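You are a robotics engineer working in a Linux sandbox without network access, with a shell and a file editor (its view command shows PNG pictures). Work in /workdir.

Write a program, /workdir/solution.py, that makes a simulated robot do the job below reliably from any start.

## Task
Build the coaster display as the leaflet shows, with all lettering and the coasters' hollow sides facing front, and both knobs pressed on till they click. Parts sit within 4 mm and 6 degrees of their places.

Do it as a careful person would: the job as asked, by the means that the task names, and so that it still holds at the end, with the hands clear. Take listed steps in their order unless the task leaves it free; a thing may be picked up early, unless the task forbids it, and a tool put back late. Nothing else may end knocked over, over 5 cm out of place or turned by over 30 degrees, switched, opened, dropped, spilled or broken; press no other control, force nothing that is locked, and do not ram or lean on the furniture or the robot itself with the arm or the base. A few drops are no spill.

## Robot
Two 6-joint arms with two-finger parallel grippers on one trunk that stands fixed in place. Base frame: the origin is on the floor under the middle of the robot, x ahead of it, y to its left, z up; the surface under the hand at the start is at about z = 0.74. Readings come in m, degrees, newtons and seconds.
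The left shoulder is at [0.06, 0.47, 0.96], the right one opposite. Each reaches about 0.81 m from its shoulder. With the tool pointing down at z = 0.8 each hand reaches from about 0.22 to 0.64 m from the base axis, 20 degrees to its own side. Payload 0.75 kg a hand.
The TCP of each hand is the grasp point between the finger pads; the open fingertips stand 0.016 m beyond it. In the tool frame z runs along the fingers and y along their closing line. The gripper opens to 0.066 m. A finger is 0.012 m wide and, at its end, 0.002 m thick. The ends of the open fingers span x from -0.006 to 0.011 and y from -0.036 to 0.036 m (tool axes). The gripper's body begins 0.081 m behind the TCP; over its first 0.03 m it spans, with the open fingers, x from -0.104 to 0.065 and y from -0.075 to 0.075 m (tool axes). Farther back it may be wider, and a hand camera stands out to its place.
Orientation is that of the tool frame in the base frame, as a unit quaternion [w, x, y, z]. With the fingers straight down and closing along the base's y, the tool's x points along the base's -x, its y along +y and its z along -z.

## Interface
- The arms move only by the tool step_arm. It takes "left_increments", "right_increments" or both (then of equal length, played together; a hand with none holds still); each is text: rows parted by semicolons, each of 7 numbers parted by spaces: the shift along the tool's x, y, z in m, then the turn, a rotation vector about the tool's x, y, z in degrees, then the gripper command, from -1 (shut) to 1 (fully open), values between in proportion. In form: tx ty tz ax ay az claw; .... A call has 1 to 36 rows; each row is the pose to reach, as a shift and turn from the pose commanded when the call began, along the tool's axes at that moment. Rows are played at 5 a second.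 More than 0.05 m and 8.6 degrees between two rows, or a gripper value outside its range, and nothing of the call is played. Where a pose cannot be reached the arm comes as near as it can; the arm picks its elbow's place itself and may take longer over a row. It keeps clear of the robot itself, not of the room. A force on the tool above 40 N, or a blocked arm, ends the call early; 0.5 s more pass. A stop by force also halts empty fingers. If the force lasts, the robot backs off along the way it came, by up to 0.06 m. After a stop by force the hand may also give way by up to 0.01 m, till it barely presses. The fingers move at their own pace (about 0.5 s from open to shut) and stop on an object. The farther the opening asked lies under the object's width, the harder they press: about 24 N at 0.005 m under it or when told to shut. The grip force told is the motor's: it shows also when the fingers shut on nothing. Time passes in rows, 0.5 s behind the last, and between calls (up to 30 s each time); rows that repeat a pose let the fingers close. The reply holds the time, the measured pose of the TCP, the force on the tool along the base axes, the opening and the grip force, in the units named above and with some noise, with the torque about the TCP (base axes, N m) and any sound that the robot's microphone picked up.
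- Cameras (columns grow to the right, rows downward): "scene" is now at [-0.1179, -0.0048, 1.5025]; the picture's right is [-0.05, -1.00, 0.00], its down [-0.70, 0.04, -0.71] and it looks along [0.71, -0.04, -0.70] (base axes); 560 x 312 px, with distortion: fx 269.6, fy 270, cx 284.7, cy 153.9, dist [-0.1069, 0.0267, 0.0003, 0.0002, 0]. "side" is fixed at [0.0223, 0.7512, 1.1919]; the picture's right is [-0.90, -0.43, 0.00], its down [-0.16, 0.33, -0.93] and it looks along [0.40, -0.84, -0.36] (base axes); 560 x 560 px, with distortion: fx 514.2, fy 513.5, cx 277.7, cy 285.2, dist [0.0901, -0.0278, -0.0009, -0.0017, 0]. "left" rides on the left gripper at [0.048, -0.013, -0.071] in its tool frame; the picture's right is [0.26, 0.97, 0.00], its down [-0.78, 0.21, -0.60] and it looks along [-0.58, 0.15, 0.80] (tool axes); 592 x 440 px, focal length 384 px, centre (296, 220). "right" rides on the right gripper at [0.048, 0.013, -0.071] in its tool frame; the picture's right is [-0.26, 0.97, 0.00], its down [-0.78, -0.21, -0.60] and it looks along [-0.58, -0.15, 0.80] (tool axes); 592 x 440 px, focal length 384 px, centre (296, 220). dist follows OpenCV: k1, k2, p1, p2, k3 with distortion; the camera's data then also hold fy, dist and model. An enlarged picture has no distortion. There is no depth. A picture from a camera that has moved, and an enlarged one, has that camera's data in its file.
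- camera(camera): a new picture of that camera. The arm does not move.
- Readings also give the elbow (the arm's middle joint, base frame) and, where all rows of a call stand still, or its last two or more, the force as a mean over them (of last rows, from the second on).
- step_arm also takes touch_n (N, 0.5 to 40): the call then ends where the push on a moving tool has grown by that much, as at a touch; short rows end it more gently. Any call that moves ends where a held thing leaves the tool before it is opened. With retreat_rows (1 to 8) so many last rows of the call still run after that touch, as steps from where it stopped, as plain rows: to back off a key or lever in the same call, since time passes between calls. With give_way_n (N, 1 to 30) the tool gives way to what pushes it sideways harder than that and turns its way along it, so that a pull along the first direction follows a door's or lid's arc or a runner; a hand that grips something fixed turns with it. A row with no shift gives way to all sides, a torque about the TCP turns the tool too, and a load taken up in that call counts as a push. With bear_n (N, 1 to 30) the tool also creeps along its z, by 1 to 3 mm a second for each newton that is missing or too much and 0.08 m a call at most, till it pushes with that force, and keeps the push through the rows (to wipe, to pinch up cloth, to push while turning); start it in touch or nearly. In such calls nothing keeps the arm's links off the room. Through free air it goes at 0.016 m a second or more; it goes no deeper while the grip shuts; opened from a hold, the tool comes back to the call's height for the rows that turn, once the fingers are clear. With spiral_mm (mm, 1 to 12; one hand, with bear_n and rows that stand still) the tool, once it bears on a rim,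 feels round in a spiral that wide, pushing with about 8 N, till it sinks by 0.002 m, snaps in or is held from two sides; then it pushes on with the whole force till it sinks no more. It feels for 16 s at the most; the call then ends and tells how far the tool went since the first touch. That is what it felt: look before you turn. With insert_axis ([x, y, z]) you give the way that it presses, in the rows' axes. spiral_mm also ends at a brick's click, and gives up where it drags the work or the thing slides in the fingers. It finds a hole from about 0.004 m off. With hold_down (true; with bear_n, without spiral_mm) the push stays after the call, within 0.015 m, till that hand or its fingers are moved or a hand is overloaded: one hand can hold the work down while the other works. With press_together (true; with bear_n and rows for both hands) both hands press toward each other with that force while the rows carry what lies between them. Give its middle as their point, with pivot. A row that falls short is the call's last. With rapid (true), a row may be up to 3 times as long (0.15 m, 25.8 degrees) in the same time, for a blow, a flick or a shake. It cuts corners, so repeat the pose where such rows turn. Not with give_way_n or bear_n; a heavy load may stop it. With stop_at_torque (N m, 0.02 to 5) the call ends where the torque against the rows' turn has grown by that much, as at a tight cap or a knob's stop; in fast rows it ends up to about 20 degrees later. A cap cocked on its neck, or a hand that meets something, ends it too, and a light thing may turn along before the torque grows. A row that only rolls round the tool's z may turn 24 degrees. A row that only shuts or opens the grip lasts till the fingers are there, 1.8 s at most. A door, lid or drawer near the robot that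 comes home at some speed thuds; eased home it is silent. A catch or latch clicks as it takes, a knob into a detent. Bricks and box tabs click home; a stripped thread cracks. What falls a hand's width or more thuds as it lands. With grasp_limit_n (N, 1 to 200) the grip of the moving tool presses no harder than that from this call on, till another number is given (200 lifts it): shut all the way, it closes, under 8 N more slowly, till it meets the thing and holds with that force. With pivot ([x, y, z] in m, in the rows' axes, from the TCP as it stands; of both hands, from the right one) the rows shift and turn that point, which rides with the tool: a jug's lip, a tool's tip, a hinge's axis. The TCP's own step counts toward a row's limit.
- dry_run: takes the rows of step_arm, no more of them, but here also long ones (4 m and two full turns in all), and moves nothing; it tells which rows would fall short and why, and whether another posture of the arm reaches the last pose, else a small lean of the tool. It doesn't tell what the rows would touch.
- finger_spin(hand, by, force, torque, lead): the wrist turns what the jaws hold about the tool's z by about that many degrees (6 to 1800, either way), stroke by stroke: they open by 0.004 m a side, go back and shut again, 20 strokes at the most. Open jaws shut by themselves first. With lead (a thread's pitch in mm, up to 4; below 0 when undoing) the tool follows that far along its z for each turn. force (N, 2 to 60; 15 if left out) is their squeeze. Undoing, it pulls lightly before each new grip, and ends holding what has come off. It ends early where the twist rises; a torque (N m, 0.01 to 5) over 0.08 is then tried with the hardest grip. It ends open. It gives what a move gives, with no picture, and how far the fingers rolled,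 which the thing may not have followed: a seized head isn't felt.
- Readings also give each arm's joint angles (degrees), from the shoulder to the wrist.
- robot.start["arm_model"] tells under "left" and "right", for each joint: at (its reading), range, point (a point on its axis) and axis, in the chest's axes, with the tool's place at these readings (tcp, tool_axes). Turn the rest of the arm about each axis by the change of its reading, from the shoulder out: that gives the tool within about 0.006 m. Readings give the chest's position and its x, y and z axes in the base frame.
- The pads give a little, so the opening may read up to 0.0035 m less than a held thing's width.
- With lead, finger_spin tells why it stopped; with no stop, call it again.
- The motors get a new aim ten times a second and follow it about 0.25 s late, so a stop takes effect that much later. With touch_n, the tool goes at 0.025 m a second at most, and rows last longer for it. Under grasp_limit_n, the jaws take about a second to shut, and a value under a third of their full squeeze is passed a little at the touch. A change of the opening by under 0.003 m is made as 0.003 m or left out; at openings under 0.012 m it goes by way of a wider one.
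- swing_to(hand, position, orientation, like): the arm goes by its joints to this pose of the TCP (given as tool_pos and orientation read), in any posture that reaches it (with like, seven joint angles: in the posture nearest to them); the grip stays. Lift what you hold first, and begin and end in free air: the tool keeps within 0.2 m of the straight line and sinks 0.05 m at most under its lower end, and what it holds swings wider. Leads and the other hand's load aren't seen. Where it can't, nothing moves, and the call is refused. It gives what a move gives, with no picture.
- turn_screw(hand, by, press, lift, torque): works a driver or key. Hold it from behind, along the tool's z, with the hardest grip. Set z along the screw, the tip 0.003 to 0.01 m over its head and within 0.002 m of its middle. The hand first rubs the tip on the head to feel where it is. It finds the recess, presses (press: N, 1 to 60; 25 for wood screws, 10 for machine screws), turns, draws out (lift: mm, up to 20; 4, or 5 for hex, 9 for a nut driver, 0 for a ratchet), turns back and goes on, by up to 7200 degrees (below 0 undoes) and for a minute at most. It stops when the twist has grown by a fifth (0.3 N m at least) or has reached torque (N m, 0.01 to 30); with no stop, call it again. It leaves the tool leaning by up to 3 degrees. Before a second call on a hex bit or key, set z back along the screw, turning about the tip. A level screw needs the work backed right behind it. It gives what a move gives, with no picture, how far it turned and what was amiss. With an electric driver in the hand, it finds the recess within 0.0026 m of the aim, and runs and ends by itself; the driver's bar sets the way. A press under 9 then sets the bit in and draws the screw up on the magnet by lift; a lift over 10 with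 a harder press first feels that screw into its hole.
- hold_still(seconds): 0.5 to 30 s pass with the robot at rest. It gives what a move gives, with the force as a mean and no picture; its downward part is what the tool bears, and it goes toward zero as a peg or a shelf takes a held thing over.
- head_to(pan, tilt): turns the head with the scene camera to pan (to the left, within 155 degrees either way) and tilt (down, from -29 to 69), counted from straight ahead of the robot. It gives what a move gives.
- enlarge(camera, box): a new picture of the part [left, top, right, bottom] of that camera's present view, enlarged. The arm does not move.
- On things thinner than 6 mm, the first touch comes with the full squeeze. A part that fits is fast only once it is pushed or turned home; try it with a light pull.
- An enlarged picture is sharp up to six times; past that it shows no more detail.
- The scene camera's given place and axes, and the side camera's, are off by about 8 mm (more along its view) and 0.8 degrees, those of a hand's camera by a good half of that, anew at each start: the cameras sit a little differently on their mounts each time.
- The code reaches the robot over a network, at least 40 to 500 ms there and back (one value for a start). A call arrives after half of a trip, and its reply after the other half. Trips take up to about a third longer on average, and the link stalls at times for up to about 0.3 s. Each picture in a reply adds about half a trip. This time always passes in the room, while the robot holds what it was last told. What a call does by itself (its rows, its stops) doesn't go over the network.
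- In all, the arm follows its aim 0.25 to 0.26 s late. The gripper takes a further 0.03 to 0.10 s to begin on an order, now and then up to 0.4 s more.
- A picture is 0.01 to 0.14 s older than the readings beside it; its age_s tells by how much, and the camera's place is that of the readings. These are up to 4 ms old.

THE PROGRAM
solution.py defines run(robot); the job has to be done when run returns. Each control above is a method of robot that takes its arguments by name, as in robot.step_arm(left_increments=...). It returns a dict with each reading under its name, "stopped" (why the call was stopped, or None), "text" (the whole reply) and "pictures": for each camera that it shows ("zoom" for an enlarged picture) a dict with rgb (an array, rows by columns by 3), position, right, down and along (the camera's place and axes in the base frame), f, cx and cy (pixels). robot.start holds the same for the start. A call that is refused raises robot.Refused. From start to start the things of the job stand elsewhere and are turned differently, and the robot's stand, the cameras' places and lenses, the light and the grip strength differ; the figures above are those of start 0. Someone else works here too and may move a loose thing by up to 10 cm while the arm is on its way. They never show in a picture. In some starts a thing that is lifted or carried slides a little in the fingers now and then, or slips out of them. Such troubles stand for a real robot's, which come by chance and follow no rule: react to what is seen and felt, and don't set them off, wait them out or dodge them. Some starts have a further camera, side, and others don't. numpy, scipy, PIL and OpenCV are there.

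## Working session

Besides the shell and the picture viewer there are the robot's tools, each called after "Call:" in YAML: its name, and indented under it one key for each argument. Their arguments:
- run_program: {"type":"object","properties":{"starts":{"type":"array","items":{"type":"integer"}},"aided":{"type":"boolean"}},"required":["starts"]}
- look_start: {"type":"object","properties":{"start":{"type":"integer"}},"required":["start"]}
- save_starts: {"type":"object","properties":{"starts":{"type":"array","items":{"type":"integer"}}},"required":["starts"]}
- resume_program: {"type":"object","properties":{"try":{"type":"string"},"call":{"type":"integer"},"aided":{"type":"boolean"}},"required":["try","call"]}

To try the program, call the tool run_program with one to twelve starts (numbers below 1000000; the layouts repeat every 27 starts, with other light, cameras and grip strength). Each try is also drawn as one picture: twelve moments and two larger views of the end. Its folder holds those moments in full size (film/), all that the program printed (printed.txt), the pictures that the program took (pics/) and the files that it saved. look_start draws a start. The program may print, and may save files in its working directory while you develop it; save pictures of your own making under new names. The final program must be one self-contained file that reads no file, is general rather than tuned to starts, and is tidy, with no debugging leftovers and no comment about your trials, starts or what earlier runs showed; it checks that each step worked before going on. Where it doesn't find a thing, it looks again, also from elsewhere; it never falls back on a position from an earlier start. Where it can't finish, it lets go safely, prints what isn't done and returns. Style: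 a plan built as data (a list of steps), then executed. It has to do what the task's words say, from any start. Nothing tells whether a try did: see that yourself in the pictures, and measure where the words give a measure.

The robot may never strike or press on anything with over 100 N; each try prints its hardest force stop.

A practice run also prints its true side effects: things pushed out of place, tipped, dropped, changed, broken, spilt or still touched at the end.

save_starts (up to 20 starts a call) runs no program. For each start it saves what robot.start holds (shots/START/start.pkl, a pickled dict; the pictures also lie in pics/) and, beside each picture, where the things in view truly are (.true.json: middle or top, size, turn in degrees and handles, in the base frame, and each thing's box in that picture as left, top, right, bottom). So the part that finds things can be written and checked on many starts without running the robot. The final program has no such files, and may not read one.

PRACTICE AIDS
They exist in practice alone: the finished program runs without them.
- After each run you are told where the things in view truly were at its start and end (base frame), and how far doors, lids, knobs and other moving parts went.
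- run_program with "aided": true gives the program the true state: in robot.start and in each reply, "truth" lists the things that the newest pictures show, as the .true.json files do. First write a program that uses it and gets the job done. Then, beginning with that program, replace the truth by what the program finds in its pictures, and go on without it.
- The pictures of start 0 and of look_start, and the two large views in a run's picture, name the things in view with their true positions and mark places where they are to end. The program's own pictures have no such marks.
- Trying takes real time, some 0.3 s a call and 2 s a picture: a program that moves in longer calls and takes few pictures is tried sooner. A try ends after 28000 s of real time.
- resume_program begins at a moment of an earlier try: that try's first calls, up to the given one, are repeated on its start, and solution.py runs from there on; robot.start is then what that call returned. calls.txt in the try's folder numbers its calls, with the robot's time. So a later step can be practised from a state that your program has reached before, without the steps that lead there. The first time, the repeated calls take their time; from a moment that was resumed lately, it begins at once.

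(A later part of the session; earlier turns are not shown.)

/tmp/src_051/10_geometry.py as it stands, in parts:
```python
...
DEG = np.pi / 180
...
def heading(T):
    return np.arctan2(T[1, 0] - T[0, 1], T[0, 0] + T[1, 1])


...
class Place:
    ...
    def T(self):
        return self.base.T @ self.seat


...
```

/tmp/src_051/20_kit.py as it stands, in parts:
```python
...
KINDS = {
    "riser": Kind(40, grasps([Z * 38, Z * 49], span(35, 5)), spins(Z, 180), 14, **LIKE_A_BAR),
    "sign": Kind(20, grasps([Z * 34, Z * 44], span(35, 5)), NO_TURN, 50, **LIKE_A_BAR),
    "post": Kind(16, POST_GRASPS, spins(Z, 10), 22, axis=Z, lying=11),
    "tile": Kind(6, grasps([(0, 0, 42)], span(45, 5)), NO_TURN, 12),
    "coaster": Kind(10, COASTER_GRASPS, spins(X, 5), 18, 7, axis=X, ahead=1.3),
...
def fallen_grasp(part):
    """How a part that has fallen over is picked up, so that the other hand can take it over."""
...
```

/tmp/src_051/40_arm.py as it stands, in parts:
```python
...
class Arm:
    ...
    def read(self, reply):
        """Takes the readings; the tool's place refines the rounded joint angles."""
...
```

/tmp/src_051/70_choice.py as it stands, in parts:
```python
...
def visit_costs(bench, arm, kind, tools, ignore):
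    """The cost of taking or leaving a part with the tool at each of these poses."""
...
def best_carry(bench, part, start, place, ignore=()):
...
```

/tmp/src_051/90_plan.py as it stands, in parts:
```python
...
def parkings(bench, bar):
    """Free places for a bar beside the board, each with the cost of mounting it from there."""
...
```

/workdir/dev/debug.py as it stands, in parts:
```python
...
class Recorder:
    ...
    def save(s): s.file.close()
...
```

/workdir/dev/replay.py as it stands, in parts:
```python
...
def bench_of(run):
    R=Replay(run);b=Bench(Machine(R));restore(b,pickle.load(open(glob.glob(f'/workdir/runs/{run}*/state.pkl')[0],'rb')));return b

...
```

View /workdir/runs/054_start403/film.png

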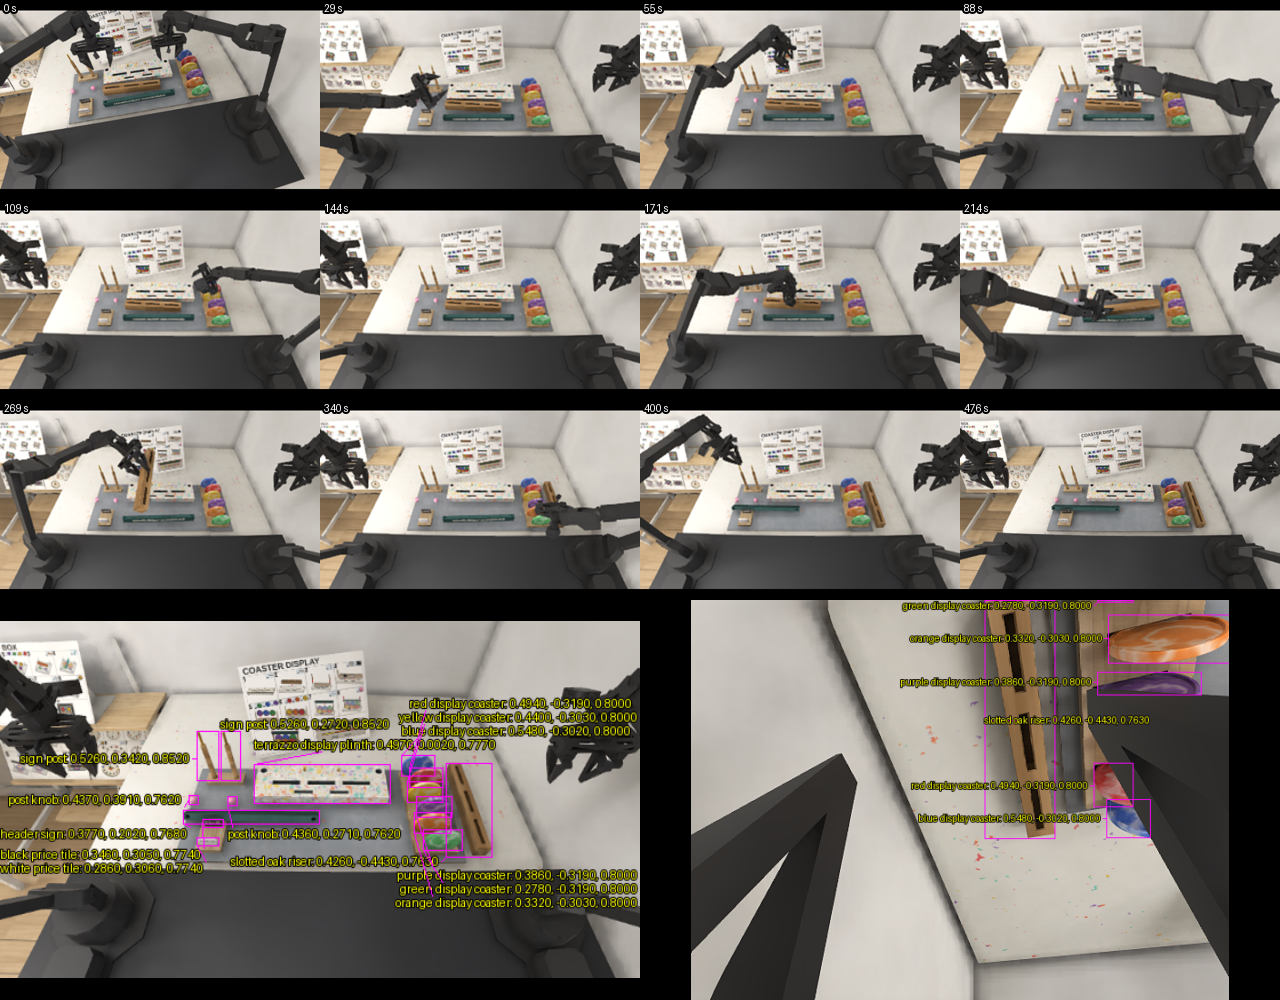

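```bash
cd /workdir && cat > dev/why.py <<'EOF'
import sys
exec(open('/workdir/dev/replay.py').read())
np.set_printoptions(precision=3, suppress=True, linewidth=160)
for run in sys.argv[1:]:
    b = bench_of(run); part = b['sign']; kind = KINDS['sign']
    print(run, 'sign', part.T[:3,3], 'yaw', heading(part.T)/DEG, 'upright', part.upright, 'base', getattr(part.base,'name',None))
    for arm in b.arms:
        take = visit_costs(b, arm, kind, part.T @ kind.holds, [part])
        print(' ', arm.side, 'take', np.isfinite(take).sum(), take.min())
        fk = fallen_grasp(part); t2 = visit_costs(b, arm, fk, part.T @ fk.holds, [part]); print('   shared', np.isfinite(t2).sum(), t2.min())
    for spot, c in parkings(b, part):
        print('  spot', spot.T[:3,3], round(heading(spot.T)/DEG), 'onward', round(c,2), 'carry', round(best_carry(b, part, part.T, spot).cost,2))
EOF
python dev/why.py 054_start403 054_start407 053_start400
```

```text
054_start403 sign [0.395 0.201 0.756] yaw -0.4207319539894613 upright False base None
  left take 35 1.185283728545329
   shared 0 inf
  right take 0 inf
   shared 0 inf
  spot [0.421 0.446 0.74 ] 90 onward 4.61 carry 1.6
  spot [0.421 0.446 0.74 ] -90 onward 1.16 carry 1.74
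  spot [0.421 0.506 0.74 ] 90 onward 4.62 carry 1.6
  spot [0.421 0.506 0.74 ] -90 onward 1.16 carry 1.74
  spot [ 0.425 -0.504  0.74 ] 90 onward 1.42 carry inf
  spot [ 0.425 -0.504  0.74 ] -90 onward 4.57 carry inf
054_start407 sign [0.41  0.251 0.759] yaw -35.57854300995128 upright False base None
  left take 0 inf
   shared 0 inf
  right take 0 inf
   shared 0 inf
  spot [0.409 0.445 0.74 ] 91 onward 5.53 carry inf
  spot [0.409 0.445 0.74 ] -89 onward 1.17 carry inf
  spot [0.408 0.505 0.74 ] 91 onward 5.51 carry inf
  spot [0.408 0.505 0.74 ] -89 onward 1.17 carry inf
  spot [ 0.429 -0.504  0.74 ] 91 onward 1.7 carry inf
  spot [ 0.429 -0.504  0.74 ] -89 onward 5.09 carry inf
053_start400 sign [0.317 0.021 0.764] yaw -21.53345104942808 upright False base None
  left take 0 inf
   shared 6 0.016832695588237797
  right take 0 inf
   shared 0 inf
  spot [0.49  0.436 0.74 ] 88 onward inf carry inf
  spot [0.49  0.436 0.74 ] -92 onward 2.3 carry inf
  spot [ 0.455 -0.574  0.74 ] 88 onward inf carry inf
  spot [ 0.455 -0.574  0.74 ] -92 onward inf carry inf
```

```bash
cd /workdir && cat src/50_bench.py
```

```text
# ---------------------------------------------------------------------------
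# The model of the bench, and how it is kept up to date
# ---------------------------------------------------------------------------

SEEN = 0.4
TABLE_SPACE = np.array([[-0.2, -0.66, -0.03], [0.36, 0.66, 0.19]])      # from the board's middle


def rests_in(part, place):
    """Whether the model has a part in a place, the right way round."""
    off = abs(twist(inv(place.T @ KINDS[part.kind].turns) @ part.T))
    return part.base is place.base and (off < np.repeat([7 * MM, 15 * DEG], 3)).all(1).any()


class Bench:
    """All things on the table, and the cameras that watch them."""

    def __init__(self, machine):
        self.machine, self.arms = machine, machine.arms
        self.things = {}
        self.lens = self.head = self.white = self.table = self.last_views = None

    def __getitem__(self, name):
        return self.things[name]

    def add(self, name, kind, shape, T):
        self.things[name] = Body(shape, T, name, kind, self.things.get("board"))
        return self.things[name]

    def other(self, arm):
        return self.arms[arm is self.arms[0]]

    def scene(self):
        """Everything that can hide something, with held parts where their hands are."""
        for arm in self.arms:
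            if arm.held:
                arm.held.T = arm.tool() @ arm.in_hand
        return [*self.things.values(), *(body for arm in self.arms for body in arm.bodies())]

    # Pictures

    def turn_head(self, pan, tilt):
        self.machine.call("head_to", pan=pan, tilt=tilt)
        self.lens = self.machine.call("camera", camera="scene")["pictures"]["scene"]
        self.head = stated_pose(self.lens)

    def zoom(self, points, margin=0.025):
        """An enlarged picture of the head camera that takes in these points."""
        lens = self.lens
        local = carry(inv(self.head), points)
        rays = local[:, :2] / local[:, 2:]
        squared = np.minimum((rays * rays).sum(1, keepdims=True), 1.5)
        k1, k2 = lens.get("dist", (0, 0))[:2]
        distortion = 1 + k1 * squared + k2 * squared ** 2
        pixels = lens["f"] * rays * distortion + [lens["cx"], lens["cy"]]
        size = np.array(lens["rgb"].shape[1::-1])
        extent = np.ptp(pixels, axis=0) + 2 * margin * lens["f"] / local[:, 2].mean()
        half = size * np.clip((extent / size).max(), 1 / 6, 1) / 2
        middle = np.clip((pixels.min(0) + pixels.max(0)) / 2, half, size - half)
        box = [int(round(value)) for value in (*(middle - half), *(middle + half))]
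        picture = self.machine.call("enlarge", camera="scene", box=box)["pictures"]["zoom"]
        if self.white is None:
            self.white = white_of(picture["rgb"])
        return View(picture, self.head, self.white)

    def hand_view(self, arm, **options):
        picture = self.machine.call("camera", camera=arm.side)["pictures"][arm.side]
        arm.read_picture(picture)
        if arm.white is None:
            arm.white = white_of(picture["rgb"])
        return View(picture, arm.tool() @ arm.mount, arm.white, **options)

    def overview(self):
        """Enlarged pictures that cover the board and the table beside it."""
        board = self["board"].T
        return [self.zoom(carry(board, block((x - 90, x + 90), (y - 160, y + 160), (0, 50)) * MM))
                for x in (-90, 100) for y in (-300, 0, 300)]

    # Finding things

    def search(self, views, body, centres, reach, turn):
        """Finds a body within reach (mm) and turn (degrees) of some places; gives its score."""
        hands = [other for other in self.scene() if not other.kind]
        if body.upright:
            body.T = pose(body.T[:3, 3], Z * heading(body.T))
        start, results = shifted(body.T, -body.middle * [1, 1, 0]), []
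        for centre, yaw in itertools.product(centres, span(turn, 10)):
            body.T = pose(centre * [1, 1, 0], Z * yaw * DEG) @ start
            for steps in ((reach, 5, min(turn, 4), 2), ((8, 8), 1.5, min(turn, 3), 0.5)):
                motion, score = sweep(views, [body], hands, flat_motions(body.middle, *steps))
                body.T = motion @ body.T
            results.append((score, body.T))
        score, body.T = best_of(results)
        return score

    def stand(self, body, view):
        """Sets a body on what is under it, and keeps it on a view's line of sight."""
        board, ray = self["board"], body.middle - view.T[:3, 3]
        levels = [(board, board.T[2, 3] + FOOT_HEIGHT * MM * (body.kind == "plinth"))]
        if body.base not in (board, self.table):
            levels.insert(0, (body.base, body.points[:, 2].min()))
        if body.kind != "plinth":
            levels.append((self.table, board.T[2, 3] - BOARD_THICKNESS * MM))
        for body.base, level in levels:
            body.T = shifted(body.T, ray * (level - body.points[:, 2].min()) / ray[2])
            if gap_between(np.array([[*body.middle[:2], level - 3 * MM]]), [body.base]) < 0:
                return

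    def on_board(self, xs, ys):
        return carry(self["board"].T, grid(xs, ys, [0]) * MM)

    def survey(self):
        """Finds the board and all parts, and calibrates the head camera on them."""
        top = TABLE_TOP / MM + BOARD_THICKNESS
        self.things = {}
        board = self.add("board", "board", BOARD, at(450, 0, top))
        if not self.find_board([self.zoom(block((200, 720), (-560, 560), (top, top + 60)) * MM)]):
            return False
        self.table, views = Body(SURROUNDINGS, board.T), self.overview()
        self.name_racked_parts(views)
        wide = [self.zoom(board.points, 0.05)]
        for name, shape in (("riser", RISER), ("sign", SIGN)):
            self.search(wide, self.add(name, name, shape, board.T), [board.middle], (200, 130), 24)
        self.find_plinth(wide)
        self.find_knobs(wide)
        for reach in (10, 5):
            for name in ("riser", "sign", "knob 1", "knob 2"):
                self.stand(self[name], wide[0])
            self.adjust(views, [Free(views, self.head, 8, 0.8)], reach)
            self.head, self.table.T = views[0].T, board.T
        lettering = self.marks_seen(self["sign"], views)
        if lettering < 0:
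            self["sign"].T = self["sign"].T @ at(yaw=180)
        return abs(lettering) > 0.07 and all(
            agreement(views, body, self.scene()) > SEEN
            for body in self.things.values() if body.kind != "knob")

    def is_loose(self, body):
        """Whether a thing merely stands on something, where anyone may move it."""
        if body.kind == "knob":
            return body.base is not None and body.base.kind != "post"
        return body.base in (self["board"], self.table) and (
            body.kind in ("plinth", *BARS) or not body.upright)

    def blot_alike(self, body, views):
        """Keeps other things of the same paint from being taken for a body."""
        paint = body.shape.paints[0]
        solids = [carry(other.T, solid) for other in self.things.values() if other is not body
                  for its, solid in zip(other.shape.paints, other.shape.solids)
                  if its and its == paint]
        for view, points in itertools.product(views, solids):
            view.blot(paint, points)

    def follow(self, body, views=None):
        """Looks for a loose thing around its place in the model; tells whether it has moved."""
        before, base, riders = body.T, body.base, self.pile(body)[1:]
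        views = views or [self.zoom(body.points, 0.12)]
        scene = self.scene()
        self.blot_alike(body, views)
        staying = sweep(views, [body], scene, flat_motions(body.middle, (4, 4), 1))[1]
        stayed = matches(views, body, scene)[0]
        turn = 0 if body.kind == "knob" and body.upright else 34
        moved = self.search(views, body, [body.middle], (115, 115), turn)
        shift = norm(body.points - carry(before, body.shape.points)).max()
        if moved > max(0.3, staying) and shift > 7 * MM:
            if body.kind != "board":
                self.stand(body, views[0])
            fit(views, [body], scene, [self.play_of(body)])
            for rider in riders:
                rider.T = body.T @ inv(before) @ rider.T
            good, count = matches(views, body, scene)
            if good > max(12, SEEN * count, stayed):
                return True
            for rider in riders:
                rider.T = before @ inv(body.T) @ rider.T
        body.T, body.base = before, base
        return False

    def bring_out_tiles(self, views):
        """Keeps table, plinth, board and shadows from being taken for a white or a black tile."""
        self.blot_dark(views, [])
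        spots = self.on_board(span(170, 10), span(400, 10))
        for view in views:
            on_board = spots[view.sees(spots, None, self.things.values())]
            if len(on_board):
                value = cv2.GaussianBlur(view.rgb / view.white, (0, 0), 0.8).mean(-1)
                value /= np.percentile(view.colours(view.project(on_board)[0][None]).mean(-1), 65)
                for paint, limits in (("white", (1.17, 9)), ("black", (0, 0.58))):
                    like = view.maps[paint] * within(value, *limits, 0.1)
                    view.maps[paint][:] = cv2.morphologyEx(like, cv2.MORPH_CLOSE, np.ones((7, 7)))
                view.blot("white", on_board, outside=True)
            view.blot("white", self["plinth"].points)

    def find(self, part, views, point):
        """Seeks a lost part near a point, however it lies; returns how much of it the views show.

        Where the views leave it open, the part is taken to have turned as little as may be.
        """
        back, side, _ = part.T[:3, :3].T
        scene, middle = list(self.things.values()), pose(part.shape.middle)
        self.blot_alike(part, views)
        if part.kind == "tile":
            self.bring_out_tiles(views)
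        limits = self["board"].T[:3, 3] + TABLE_SPACE
        box = np.clip(np.clip(point, *limits) + [[-0.22], [0.22]], *limits)

        def tried(T, base=self.table, turn=None, favour=1.0):
            part.T, part.base = T, base
            for pixels in (14, 6):
                free = Free([part], pose(part.middle), 15, turn) if turn else self.play_of(part)
                fit(views, [part], scene, [free], pixels)
            good, count = matches(views, part, scene)
            favour += np.clip(self.marks_seen(part, views), -0.25, 0.25)
            return (favour + 0.04 * part.T[:3, 0] @ back) * (good - 0.3 * count), part.T, base

        T = best_of(tried(T, turn=15) for T in likely_poses(views, part, scene, box))[1] @ middle
        T = T @ at(yaw=180 * (T[:3, 1] @ side < 0))
        rolls = spins(Y, 90)
        if part.kind == "tile":
            rolls = np.vstack([spins(X, 90), at(yaw=180) @ spins(X, 90)])
        standing = pose(T[:3, 3], Z * np.arctan2(-T[0, 1], T[1, 1]))
        _, T, part.base = best_of([
            *(tried(T @ roll @ inv(middle), turn=6) for roll in rolls),
            tried(standing @ inv(middle), turn=0.3, favour=1.15),
            *(tried(old.T, old.base, favour=1.2) for old in (part.origin, part.target) if old)])
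        part.T = max(T @ KINDS[part.kind].turns, key=lambda T: T[2, 2] + 0.01 * T[:3, 0] @ back)
        good, count = matches(views, part, scene)
        self.keep_above_ground(part)
        return good / max(count, 60, 1.5 * part.shape.radius / MM)

    def find_in_slot(self, part, place):
        """Looks whether a lost part has stayed in, or fallen into, a slot; tells if it has."""
        last, part.T, part.base = part.T, place.T, place.base
        views = [self.zoom(part.points)]
        self.blot_dark(views, [])
        self.blot_alike(part, views)
        fit(views, [part], self.scene(), [self.play_of(part)], 5)
        good, count = matches(views, part, self.scene())
        ahead, _, above = carry(inv(place.T), part.middle[None])[0] - part.shape.middle
        if good < 0.55 * max(count, 30) or np.hypot(ahead, above) > 2 * MM:
            part.T, part.base = last, None
        return part.base is not None

    def keep_above_ground(self, part):
        local = carry(inv(self["board"].T), part.points) / MM
        ground = np.where((abs(local[:, :2]) < BOARD_REACH).all(1), 0, -BOARD_THICKNESS)
        part.T = shifted(part.T, Z * MM * max(0, *(ground - local[:, 2])))

    def review(self):
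        """Brings the whole model up to date, with the hands out of the way."""
        for body in self.things.values():
            if body.kind == "board" or self.is_loose(body):
                self.follow(body)
        self.adjust(self.overview(), [], 8)

    def adjust(self, views, frees, reach):
        """Fits all resting things, and the given frees, to the views."""
        board, *parts = self.things.values()
        for part in parts:
            if part.target and part.target.sink and rests_in(part, part.target):
                part.T = part.target.T
        together = Free([board, *parts], board.T, (10, 10, 0), (0, 0, 1))
        frees = [*frees, together, *map(self.play_of, parts)]
        fit(views, self.things.values(), self.scene(), frees, reach)

    def look(self, arm, part, goal=None, reach=8):
        """Corrects the arm, the part that it handles and the bench, from two fresh pictures.

        Returns how well the part's outline then agrees with them, or with the head's picture
        alone, as glare may hide the part's paint from the hand camera.
        """
        view = self.hand_view(arm)
        if arm.held:
            arm.square_held()
        scene = self.scene()
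        poses = np.array([part.T, part.T if goal is None else goal])
        views = self.last_views = [view, self.zoom(np.vstack(carry(poses, part.shape.points)))]
        self.blot_dark(views, self.arms)
        frees = [Free([arm, view] + [arm.held] * bool(arm.held), arm.tool(), 1, 0.2),
                 Free(self.pile(self["board"]), self["board"].T, (1.5, 1.5, 0), (0, 0, 0.2)),
                 Free(self.pile(self["plinth"]), self["plinth"].T, (1, 1, 0.1), (0.02, 0.02, 0.2)),
                 self.play_in_hand(arm) if part is arm.held else self.play_of(part)]
        if part.kind in ("sign", "knob"):
            frees += [self.play_of(self[name]) for name in POSTS]
        fit(views, self.things.values(), scene, frees, reach)
        if part is arm.held:
            self.find_in_hand(arm, views, scene)
        return max(agreement(views, part, scene), agreement(views[1:], part, scene))

    def blot_dark(self, views, arms):
        """Keeps the plinth's slots and the hands from being taken for the black tile."""
        dark = [carry(self["plinth"].T, mark) for mark in PLINTH.marks]
        dark += [carry(body.T, solid) for arm in arms for body in arm.bodies()[:3]
                 for solid in body.shape.solids]
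        for view, points in itertools.product(views, dark):
            view.blot("black", points)

    def find_in_hand(self, arm, views, scene):
        """Tries whether the held part has slid or turned between the pads."""
        part, tool = arm.held, arm.tool()
        good, count = matches(views, part, scene)
        options = [(good + max(0.08 * count, 12), part.T)]
        if good < 0.88 * count:
            turns = span(24, 3) * DEG * (part.kind not in ("coaster", "knob"))
            slides = untwist(grid(span(18, 3) * MM, [0], span(18, 3) * MM, [0], set(turns), [0]))
            swept = sweep(views, [part], scene, tool @ slides @ inv(tool), 3)[0]
            for part.T in np.array([swept, at(z=-14), at(z=-7), at(z=7)]) @ part.T:
                fit(views, [part], scene, [self.play_in_hand(arm)], 10)
                found, among = matches(views, part, scene)
                options.append((found * min(1, count / among), part.T))
        part.T = best_of(options)[1]
        arm.in_hand = inv(tool) @ part.T

    def play_in_hand(self, arm):
        """How far a held part may be from where the model has it: most of all along the pads."""
        part, tool = arm.held, arm.tool()
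        frame = shifted(part.T, tool[:3, 3] - part.T[:3, 3])
        closing = abs(tool[:3, 1] @ frame[:3, :3])
        turn = np.interp(closing, (0, 1), arm.kind.wobble) * (1 - arm.kind.axis)
        return Free([part], frame, 2 - 1.6 * closing, turn)

    def is_gone(self, part, views):
        """Whether views that ought to show a part show too little of it."""
        good, count = matches(views, part, self.scene())
        return count > 40 and good < SEEN * count

    def pile(self, body):
        """A body and all that rests on it."""
        return [body] + [upper for other in self.things.values() if other.base is body
                         for upper in self.pile(other)]

    def overhang(self):
        """By how much the plinth's farther feet stand beyond the edge of the board."""
        return (inv(self["board"].T) @ self["plinth"].T)[0, 3] + (FEET - BOARD_REACH[0]) * MM

    def play_of(self, body):
        """How far a resting body may be from where the model has it."""
        if not body.upright or body.base is None:
            return Free([body], pose(body.middle), (5, 5, 2), 2)
        if body.kind == "plinth":
            nearer_feet = body.T @ at(-FEET * np.sign(body.T[0, 0]), 0, -PLINTH_HEIGHT)
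            tilt = 4 if self.overhang() > -12 * MM else 0.02
            return Free([body], nearer_feet, (5, 5, 0.2), (0.02, tilt, 2))
        shift, turn = {
            "coaster": ((1, 2, 0.3), (0, 1, 0.5)), "tile": ((1, 1, 0.3), (0.2, 2, 1)),
            "post": ((0.7, 0.7, 0.3), (1, 1, 0)), "knob": ((5, 5, 0), 0),
        }.get(body.kind, ((5, 5, 0), (0, 0, 2)))
        return Free([body], body.T, shift, turn)

    def name_racked_parts(self, views):
        """Tells by their paint which part stands in which slot; returns the parts."""
        board = self["board"].T
        for kind, shape_of, paints, slots in (("coaster", coaster_shape, COLOURS, COASTER_RACK),
                                              ("tile", tile_shape, ("black", "white"), TILE_RACK)):
            parts = [self.add(f"{paint} {kind}", kind, shape_of(paint), board @ slot)
                     for paint, slot in zip(paints, slots)]
            scores = np.zeros((len(slots), len(slots)))
            for place, stand_in in enumerate(parts):
                for line in outlines(views, [stand_in], self.scene()):
                    pixels = (line.pixels(stand_in.T) - 6 * line.normals)[None]
                    for row, paint in enumerate(paints):
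                        scores[row, place] += line.view.likeness(paint, pixels).sum()
            order = max(itertools.permutations(range(len(slots))),
                        key=lambda order: scores[range(len(slots)), order].sum())
            for part, place in zip(parts, order):
                part.T = board @ slots[place]
        for number, slot in enumerate(POST_STAND, 1):
            self.add(f"post {number}", "post", POST, board @ slot)
        return self.pile(self["board"])[1:]

    def marks_seen(self, part, views):
        """Above zero if a part's lettering or holes show where the model has them, else below."""
        marks = MARKED_FACES.get(part.name) or MARKED_FACES.get(part.kind)
        if not marks:
            return 0.0
        normal, *faces, ratio = marks
        faces, paint, vote = [carry(part.T, face * MM) for face in faces], part.shape.paints[0], 0.0
        for view in views:
            facing = part.T[:3, :3] @ normal @ unit(view.T[:3, 3] - part.middle)
            seen = [face[view.sees(face, paint, self.things.values())] for face in faces]
            share = min(len(some) / len(face) for some, face in zip(seen, faces))
            if share > 0.15 and facing > 0.2:
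                light, dark = (view.colours(view.project(some)[0][None]).mean() for some in seen)
                vote += np.sign(light - ratio * dark) * facing * share
        return vote

    def find_board(self, views):
        """Seeks the board by its edges, then by the parts in its racks, which stand out better."""
        board, results = self["board"], []
        self.search(views, board, [board.middle], (140, 160), 14)
        for board.T in board.T @ pose(np.outer(span(120, 20), X * MM)):
            racked = self.name_racked_parts(views)
            motions = flat_motions(board.middle, (10, 30), 2.5, 4, 0.5)
            motion, score = sweep(views, racked, [board, *racked], motions)
            results.append((score, motion @ board.T))
        score, board.T = best_of(results)
        group = [board, *self.name_racked_parts(views)]
        fit(views, group, group, [Free(group, board.T, (20, 20, 0), (0, 0, 2)),
                                  Free(views, self.head, 8, 0.8)], 6)
        self.head = views[0].T
        return score > 0.2

    def find_plinth(self, views):
        board, results = self["board"], []
        plinth = self.add("plinth", "plinth", PLINTH, board.T)
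        for yaw in (0, 180):
            plinth.T = board.T @ at(z=PLINTH_HEIGHT, yaw=yaw)
            score = self.search(views, plinth, self.on_board([60], [0]), (160, 110), 24)
            results.append((score, plinth.T))
        plinth.T = best_of(results)[1]

    def find_knobs(self, views):
        board = self["board"]
        for number in (1, 2):
            knob = self.add(f"knob {number}", "knob", KNOB, board.T)
            self.search(views, knob, self.on_board([0], [330]), (150, 200), 0)
            for view in views:
                view.blot("pink", knob.points)
        first, second = self["knob 1"], self["knob 2"]
        first.T, second.T = sorted((first.T, second.T), key=lambda T: T[1, 3])
```

```bash
cd /workdir && for d in runs/0[2-5]*; do s=$(grep -ho "Trouble: [^|]*\(slipped\|left the tool\|lost\)[^|]*" $d/printed.txt $d/log.txt 2>/dev/null | sort -u | cut -c10-70 | tr '\n' ';'); [ -n "$s" ] && echo "$(basename $d) $s => $(tail -c 60 $d/printed.txt | tr '\n' ' ')"; done | cut -c1-220 | tail -40; ls runs | wc -l
```

```text
026_start74 the move was stopped: stopped in row 11 (right hand): the hel; => it was. 209 | UNDONE set_aside ('sign', 'knob 1', 'knob 2') 
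027_start56 the move was stopped: stopped in row 7 (right hand): the held;the move was stopped: stopped in row 7 (right hand): the held; => and did not close on the sign. 843 | UNDONE mount ('sign',) 
027_start67 the move was stopped: stopped in row 13 (left hand): the held;the move was stopped: stopped in row 13 (left hand): the held; =>  was. 190 | Trouble: the knob 1 has been moved. 941 | BUILT 
028_start83 the move was stopped: stopped in row 5 (left hand): the held ;the move was stopped: stopped in row 5 (left hand): the held ;the move was stopped: stopped in row 5 (right hand): the held;the move was stopped: 
030_start111 the move was stopped: stopped in row 7 (left hand): the held ;the move was stopped: stopped in row 7 (left hand): the held ; => n <string>' requires string as left operand, not NoneType") 
031_start161 the post 2 slipped out of the fingers. 484;the post 2 slipped out of the fingers. 484 ; => VE UP ['purple coaster'] 939 | UNDONE mount ('black tile',) 
033_start176 a move ended early: stopped in row 3 (left hand): the held th;a move ended early: stopped in row 3 (left hand): the held th; => l; t | Trouble: the knob 1 is not where it was. 777 | BUILT 
036_start1004 a move ended early: stopped in row 35 (left hand): the held t;a move ended early: stopped in row 9 (left hand): the held th; => mmanded pose is now the measured one. The display is built. 
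039_start71 the post 1 slipped out of the fingers. 317;the post 1 slipped out of the fingers. 317 ; => rouble: the left hand does not get to the sign. 792 | BUILT 
044_start333 a move ended early: stopped in row 4 (right hand): the held t;a move ended early: stopped in row 4 (right hand): the held t; => ol;  | Trouble: the knob 2 is not where it was. 990 | BUILT 
045_start2042 a move ended early: stopped in row 15 (left hand): the held t; => ount sign Not done: mount knob 1, knob 2 Not done: inspect  
048_start44 a move ended early: stopped in row 3 (right hand): the held t;a move ended early: stopped in row 3 (right hand): the held t; =>  row 3 (right hand): the held thing left the tool;  | BUILT 
048_start53 a move ended early: stopped in row 7 (right hand): the held t;a move ended early: stopped in row 7 (right hand): the held t; =>  row 7 (right hand): the held thing left the tool;  | BUILT 
050_start68 a move ended early: stopped in row 7 (right hand): the held t;a move ended early: stopped in row 7 (right hand): the held t; =>  row 7 (right hand): the held thing left the tool;  | BUILT 
146
```

```bash
cd /workdir && python - <<'EOF'
from PIL import Image
import glob
ims=[]
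for r in ('054_start403','054_start407','053_start400'):
    fs=sorted(glob.glob(f'runs/{r}/pics/*zoom*.png'))
    print(r,len(fs),fs[-3:])
    ims.append([Image.open(f).convert('RGB') for f in (fs[-5],fs[-4])])
w,h=ims[0][0].size
S=Image.new('RGB',(2*560,3*312))
for i,row in enumerate(ims):
    for j,im in enumerate(row): S.paste(im.resize((560,312)),(j*560,i*312))
S.save('dev/a.png')
EOF
```

```text
054_start403 100 ['runs/054_start403/pics/325_zoom.png', 'runs/054_start403/pics/327_zoom.png', 'runs/054_start403/pics/328_zoom.png']
054_start407 96 ['runs/054_start407/pics/289_zoom.png', 'runs/054_start407/pics/290_zoom.png', 'runs/054_start407/pics/291_zoom.png']
053_start400 96 ['runs/053_start400/pics/300_zoom.png', 'runs/053_start400/pics/301_zoom.png', 'runs/053_start400/pics/302_zoom.png']
```

View /workdir/dev/a.png

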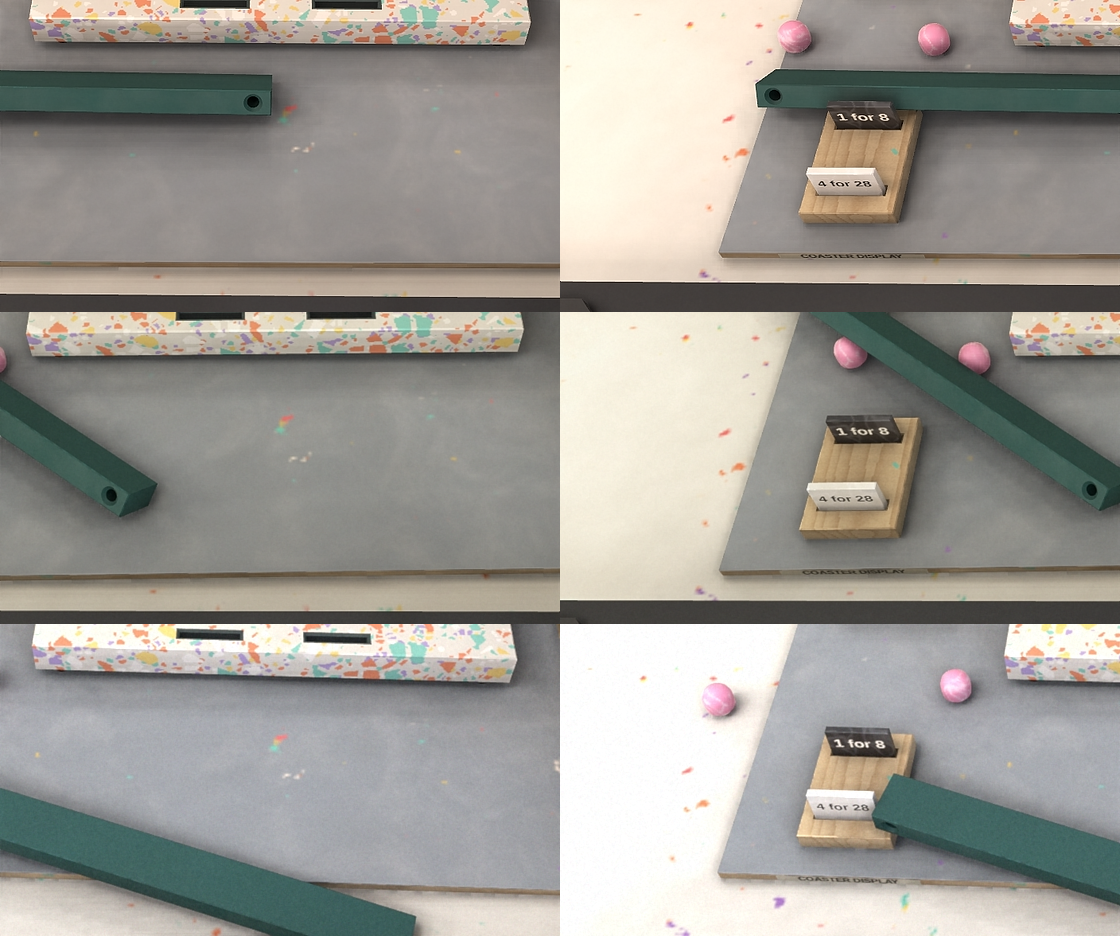

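```bash
cd /workdir && cat src/40_arm.py
```

```text
# ---------------------------------------------------------------------------
# The arms
# ---------------------------------------------------------------------------

ELBOW_OFFSET, LINK, HAND_LENGTH = 0.0595, 0.3, 0.2
JOINT_STEPS = np.array([[0, 0, 0], [0, 0, 0], [ELBOW_OFFSET, 0, LINK],
                        [0, 0, LINK], [0, 0, 0], [0, 0, HAND_LENGTH]])
JOINT_AXES = np.array([Z, Y, Y, Z, Y, Z])
JOINT_LOW = np.array([-100, -80, 24, -165, 12, -168]) * DEG
JOINT_HIGH = np.array([120, 66, 160, 165, 120, 168]) * DEG
JOINT_STIFFNESS = np.array([67, 250, 230, 63, 160, 31])     # N m per radian
MOST_LEAD = 6.8 * DEG                                       # an arm that trails by more is blocked
FULL_OPENING = 0.066
LEVEL_JOINTS = np.array([1, 0, 0, 0, 0, 1], bool)
HOME = np.array([0, -31, 112, 0, 99, 0]) * DEG

FINGER = np.vstack([block((-4.5, 9.5), (-1, 3), (17, 17.5)), block((-22, 23), (3, 25), (-36, -35)),
                    block((-29, 29), (4, 28), (-58, -48)), block((-20, 20), (5, 28), (-75, -74))])
FINGERS = [Shape([(None, FINGER * [1, side, 1])]) for side in (1, -1)]
PALM = Shape([(None, block((-22, 32), (-78, 78), (-101, -76))),
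              (None, block((-41, 20), (-31, 31), (-215, -98))),
              (None, block((-112, -39), (-24, 24), (-140, -94))),
              (None, block((30, 68), (-28, 28), (-98, -83)))])
FOREARM = Shape([(None, block((-36, 36), (-36, 36), (-330, 0)))])
# Balls (x, y, z, radius) that fill a finger and the rest of the hand.
FINGER_BALLS = np.array([
    (x + side * (width - radius), y, z, radius) for side in (-1, 0, 1)
    for x, width, y, z, radius in [
        (2.5, 6, 1, 15, 1), (2.5, 7.5, 2.3, 10, 1.8), (2, 9.5, 3.7, 4, 2.8), (2, 12, 5.7, -4, 4.2),
        (1, 15, 8, -14, 6), (1, 19, 11, -26, 8), (0, 24, 14, -40, 10), (0, 28, 15, -54, 11),
        (0, 20, 16, -68, 11)]]) * MM
PALM_BALLS = np.array(
    [(x, y, -87, 14) for x in (-8, 18) for y in span(66, 16.5)]
    + [(-14, 0, -116, 34), (-88, 0, -117, 30), (-55, 0, -125, 22), (53, 8, -82, 16),
       (53, -8, -82, 16), (0, 0, -160, 34), (0, 0, -200, 34)]) * MM


def joint_frames(q):
    """Frames of the six joints seen from the shoulder; the last one is the tool's."""
    steps = pose(JOINT_STEPS, JOINT_AXES * q[..., None])
    for joint in range(1, 6):
        steps[..., joint, :, :] = steps[..., joint - 1, :, :] @ steps[..., joint, :, :]
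    return steps


def forward(q):
    return joint_frames(q)[..., 5, :, :]


def inverse(T):
    """Joint angles for tool poses seen from the shoulder; the elbow's is 0 if out of reach."""
    x, y, z = np.moveaxis(T[..., :3, 3] - HAND_LENGTH * T[..., :3, 2], -1, 0)
    upper, crook = np.hypot(ELBOW_OFFSET, LINK), np.arctan2(ELBOW_OFFSET, LINK)
    cosine = (x * x + y * y + z * z - upper ** 2 - LINK ** 2) / (2 * upper * LINK)
    bend = np.arccos(np.clip(cosine, -1, 1))
    yaw = np.arctan2(y, x)
    lift = (np.arctan2(np.hypot(x, y), z) - crook
            - np.arctan2(LINK * np.sin(bend), upper + LINK * np.cos(bend)))
    forearm = pose(turn=yaw[..., None] * Z) @ pose(turn=(lift + bend + crook)[..., None] * Y)
    W = inv(forearm) @ T
    return np.stack([yaw, lift, np.where(cosine > 1, 0, bend + crook),
                     np.arctan2(W[..., 1, 2], W[..., 0, 2]),
                     np.arccos(np.clip(W[..., 2, 2], -1, 1)),
                     np.arctan2(W[..., 2, 1], -W[..., 2, 0])], -1)


def jacobian(q):
    frames = joint_frames(q)
    axes = np.einsum("jab,jb->ja", frames[:, :3, :3], JOINT_AXES)
    return np.hstack([np.cross(axes, frames[5, :3, 3] - frames[:, :3, 3]), axes]).T


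def joint_room(q):
    """The angle by which the nearest joint is short of the end of its useful range."""
    return np.minimum(q - JOINT_LOW, JOINT_HIGH - q).min(-1)


def shoulder_load(q):
    """The arm's weight on the shoulder's lifting joint: about 1 when it is stretched out."""
    outward = joint_frames(q * [0, 1, 1, 1, 1, 1])[..., 0, 3]
    return (outward @ [0, 0, 1, 0, 1, 0.4])[..., None]


def sag(q):
    """By how much the joints hang behind their aims, friction apart."""
    return ([0, 0, 0.55, 0, 0, 0] + shoulder_load(q) * [0, 1.27, 0, 0, 0, 0]) * DEG


def sticking(q):
    """By how much more an aim must lead before its joint moves."""
    return ([0.3, 0.27, 0.25, 0.13, 0.2, 0.3] + shoulder_load(q) * [0, 0.47, 0, 0, 0, 0]) * DEG


class Arm:
    """One arm: its readings, its calibration and what it holds."""

    def __init__(self, side, start):
        sign = SIDES[side]
        self.side = side
        self.signs = np.array([-sign, 1, 1, -sign, 1, -sign])
        self.shoulder = pose([0.06, 0.47 * sign, 0.96])
        self.held = self.kind = self.hold = self.in_hand = self.white = None
        self.read(start)
        self.stated_mount = (at(yaw=-14.87 * sign) @ pose([0.0497, 0, -0.071], -36.66 * DEG * Y)
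                             @ at(yaw=90))
        self.set_errors(np.zeros(18))
        self.aim = self.q.copy()
        self.stuck, self.lead = np.zeros(6), -sag(self.q)
        self.gap = FULL_OPENING

    def read(self, reply):
        """Takes the readings; the tool's place refines the rounded joint angles."""
        q = np.delete(reply[self.side + "_joint angles"], 2) * DEG * self.signs
        miss = reply[self.side + "_tool_pos"] - (self.shoulder @ forward(q))[:3, 3]
        J = jacobian(q)[:3]
        self.q = q + J.T @ np.linalg.solve(J @ J.T + 0.01 * np.eye(3), miss)
        self.opening = reply[self.side + "_opening"]
        self.force = np.array(reply[self.side + "_wrist_force"])

    def read_picture(self, picture):
        """Takes the joint angles from the stated place of the hand camera, which is fresher."""
        q = inverse(inv(self.shoulder) @ stated_pose(picture) @ inv(self.stated_mount))
        if abs(q - self.q).max() < 3 * DEG:
            self.q = q

    def set_errors(self, errors):
        """The joints' zero errors, then the shoulder's and the camera's misplacements."""
        self.errors, self.zero = errors, errors[:6]
        self.T = self.shoulder @ untwist(errors[6:12])
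        self.mount = self.stated_mount @ untwist(errors[12:])

    @property
    def at_home(self):
        return abs(self.q - HOME).max() < 5 * DEG

    def tool(self, q=None):
        return self.T @ forward((self.q if q is None else q) + self.zero)

    def solve(self, T):
        return inverse(inv(self.T) @ T) - self.zero

    def clasp(self, part, kind, hold):
        """Notes that the fingers have closed on a part."""
        self.held, self.kind, self.hold, self.in_hand = part, kind, hold, inv(self.tool()) @ part.T

    def square_held(self):
        """The pads centre and square a held part, so it can be off its hold only along them."""
        along_pads = twist(self.in_hand @ self.hold) * [1, 0, 1, 0, 1, 0]
        self.in_hand = untwist(along_pads) @ inv(self.hold)

    def calibrate(self, views):
        """Fits the arm's errors to views of its camera, whose poses have been measured."""
        floor = np.diag(np.repeat([0.3 * MM, 0.06 * DEG], 3) ** 2)
        angles, cameras = np.array([view.q for view in views]), np.array([view.T for view in views])
        scales = inv(np.linalg.cholesky([view.covariance + floor for view in views]))
        spread = np.r_[np.full(6, 2 * DEG), np.repeat([12 * MM, DEG, 5 * MM, 0.5 * DEG], 3)]

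        def misses(errors):
            self.set_errors(errors * spread)
            off = twist(inv(cameras) @ self.tool(angles) @ self.mount)
            return np.r_[np.einsum("nab,nb->na", scales, off).ravel(), errors]

        best = least_squares(misses, self.errors / spread, loss="soft_l1", f_scale=2, ftol=1e-4)
        self.set_errors(best.x * spread)

    def bodies(self, q=None):
        """The hand and forearm as bodies that hide things and stand in the way."""
        frames = self.T @ joint_frames((self.q if q is None else q) + self.zero)
        fingers = [Body(shape, frames[5] @ pose(Y * side * self.opening / 2))
                   for shape, side in zip(FINGERS, (1, -1))]
        return fingers + [Body(PALM, frames[5]), Body(FOREARM, frames[3])]

    def balls(self, q, opening):
        """Centres and radii of balls that fill the hand, the forearm and the upper arm's crook."""
        frames = self.T @ joint_frames(q + self.zero)
        finger = FINGER_BALLS + [0, opening / 2, 0, 0]
        hand = np.vstack([finger, finger * [1, -1, 1, 1], PALM_BALLS])
        forearm = np.outer(np.linspace(-0.3, -0.04, 7), Z)
        centres = np.hstack([carry(frames[:, 5], hand[:, :3]), carry(frames[:, 3], forearm),
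                             carry(frames[:, 1], np.outer([LINK], Z))])
        return centres, np.r_[hand[:, 3], np.full(8, 38 * MM)]

    def yielding(self, force):
        """How far the aim must lead the joints for the tool to push with this force."""
        return jacobian(self.q)[:3].T @ (force @ self.T[:3, :3]) / JOINT_STIFFNESS

    def rows(self, aims):
        """The text of step_arm's rows for these joint aims, which become the last ones given."""
        steps = twist(inv(forward(self.aim)) @ forward(aims)) / np.repeat([1, DEG], 3)
        for aim, band in zip(aims, sticking(aims)):
            self.stuck = np.clip(self.stuck + (aim - self.aim) / band, -1, 1)
            self.aim = aim.copy()
        claw = np.clip(2 * self.gap / FULL_OPENING - 1, -1, 1)
        return "; ".join(" ".join(f"{value:.6f}" for value in (*step, claw)) for step in steps)


def paced(paths, pace):
    """Cuts paths of joint angles, played together, into rows no longer than pace."""
    corners = np.arange(len(paths[0]))
    fine = np.linspace(0, corners[-1], 24 * corners[-1] + 1)

    def along(path, places):
        return np.column_stack([np.interp(places, corners, joint) for joint in np.transpose(path)])

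    cost = 1e-9
    for path in paths:
        q = along(path, fine)
        steps = twist(inv(forward(q[:-1])) @ forward(q[1:]))
        turn = np.maximum(norm(steps[:, 3:]), abs(np.diff(q, axis=0)).max(1))
        rows = np.maximum(norm(steps[:, :3]) / pace, turn / min(7 * DEG, 4 * pace))
        cost = np.maximum(cost, rows)
    total = np.r_[0, np.cumsum(cost)]
    places = np.interp(np.linspace(0, total[-1], int(total[-1]) + 2)[1:], total, fine)
    return [along(path, places) for path in paths]


class Machine:
    """The link to the robot, and the arms' elementary moves."""

    def __init__(self, robot):
        self.robot = robot
        self.arms = [Arm(side, robot.start) for side in SIDES]
        self.clicked = False

    def call(self, control, **arguments):
        try:
            reply = getattr(self.robot, control)(**arguments)
        except self.robot.Refused as refusal:
            raise Failed(f"{control} was refused: {refusal}") from refusal
        if "left_tool_pos" in reply:
            for arm in self.arms:
                arm.read(reply)
        sounds = reply["text"].lower().partition("heard:")[2].split("\n")[0]
        self.clicked |= "snap" in sounds or "click" in sounds
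        return reply

    def swing(self, arm, q):
        """Goes to joint angles by swing_to, after which the arm's aim is known exactly."""
        T = arm.shoulder @ forward(q)
        quaternion = np.roll(Rotation.from_matrix(T[:3, :3]).as_quat(), 1)
        readings = np.insert(q * arm.signs / DEG, 2, 0)
        self.call("swing_to", hand=arm.side, position=T[:3, 3].tolist(),
                  orientation=quaternion.tolist(), like=readings.tolist())
        arm.aim = q.copy()

    def play(self, ways, pace=0.04, rest=1):
        """Leads each arm's aim through the joint angles given for it."""
        paths = paced([[arm.aim, *way] for arm, way in ways.items()], pace)
        paths = [np.vstack([path] + [path[-1]] * rest) for path in paths]
        for first in range(0, len(paths[0]), 36):
            self.send({arm: path[first:first + 36] for arm, path in zip(ways, paths)})

    def send(self, rows):
        texts = {arm.side + "_increments": arm.rows(aims) for arm, aims in rows.items()}
        reply = self.call("step_arm", **texts)
        behind = max(abs(arm.aim - arm.q).max() for arm in rows)
        if reply["stopped"] or "out of reach" in reply["text"] or behind > 12 * DEG:
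            for arm in rows:
                arm.aim = arm.q - sag(arm.q)
            raise Failed(f"a move ended early: {reply['stopped'] or 'the arm did not follow'}")

    def grip(self, arms, gap):
        """Opens or shuts the fingers to a gap; 0 grips."""
        for arm in arms:
            arm.gap = gap
        self.play({arm: [arm.aim] for arm in arms}, rest=3)

    def steer(self, arm, way, pace):
        """Moves the joints along a way, with the aim leading by what friction and sag take."""
        way = np.array(way)
        if joint_room(way).min() < -6 * DEG or abs(np.diff([arm.q, *way], axis=0)).max() > 1:
            raise Failed(f"the {arm.side} arm cannot reach that far")
        change = way[-1] - arm.q
        turning = (abs(change) > 0.08 * DEG) * (np.sign(change) - arm.stuck)
        self.play({arm: way + arm.aim - arm.q + turning * sticking(arm.q)}, pace)
        arm.lead = arm.aim - arm.q

    def glide(self, arm, T, pace=0.012):
        """Moves the tool straight to T."""
        count = 2 + int(norm((T - arm.tool())[:3, 3]) / 0.015)
        self.steer(arm, arm.solve(between(arm.tool(), T, np.arange(1, count + 1) / count)), pace)

    def lift(self, arm, height):
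        """Raises the tool straight up, and makes sure that it has got there."""
        goal = shifted(arm.tool(), Z * height)
        for _ in range(3):
            self.glide(arm, goal, 0.005)
            if (goal - arm.tool())[2, 3] < 7 * MM:
                return
        raise Failed(f"the {arm.side} hand does not rise")

    def touch_down(self, arm):
        """Lowers the tool till it, or what it holds, rests on something."""
        goal = arm.tool()
        while goal[2, 3] > TABLE_TOP and arm.force[2] < 8 and (arm.tool() - goal)[2, 3] < 15 * MM:
            goal = shifted(goal, -Z * 5 * MM)
            self.play({arm: [arm.solve(goal) - sag(arm.q)]}, 0.005)

    def creep(self, arm, T, learning=0.2):
        """Goes on a short way from a glide, precisely.

        The joints that bear weight keep their lead, which is learnt slowly, as they move in jerks.
        The others get a brief push and are then left at ease.
        """
        goal = arm.solve(T)
        end = goal + arm.lead * ~LEVEL_JOINTS
        wanted = abs(goal - arm.q) > 0.13 * sticking(goal) * [1, 1, 1, 1, 1, 4]
        pushed = end + 0.8 * sticking(goal) * np.sign(goal - arm.q) * wanted
        ramp = np.where(LEVEL_JOINTS, pushed, np.linspace(arm.aim, end, 4)[1:])
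        self.send({arm: np.vstack([ramp, end])})
        arm.lead = arm.lead + learning * (goal - arm.q)

    def push(self, arm, T, forces, pace=0.006):
        """Aims at T and adds these forces, one after the other."""
        self.play({arm: [arm.solve(T) + arm.lead * ~LEVEL_JOINTS + arm.yielding(force)
                         for force in forces]}, pace)

    def relax(self, arms):
        """Takes the lead out of the aims, so that the hands push on nothing."""
        self.play({arm: [arm.q - sag(arm.q)] for arm in arms}, 0.005, rest=2)
```

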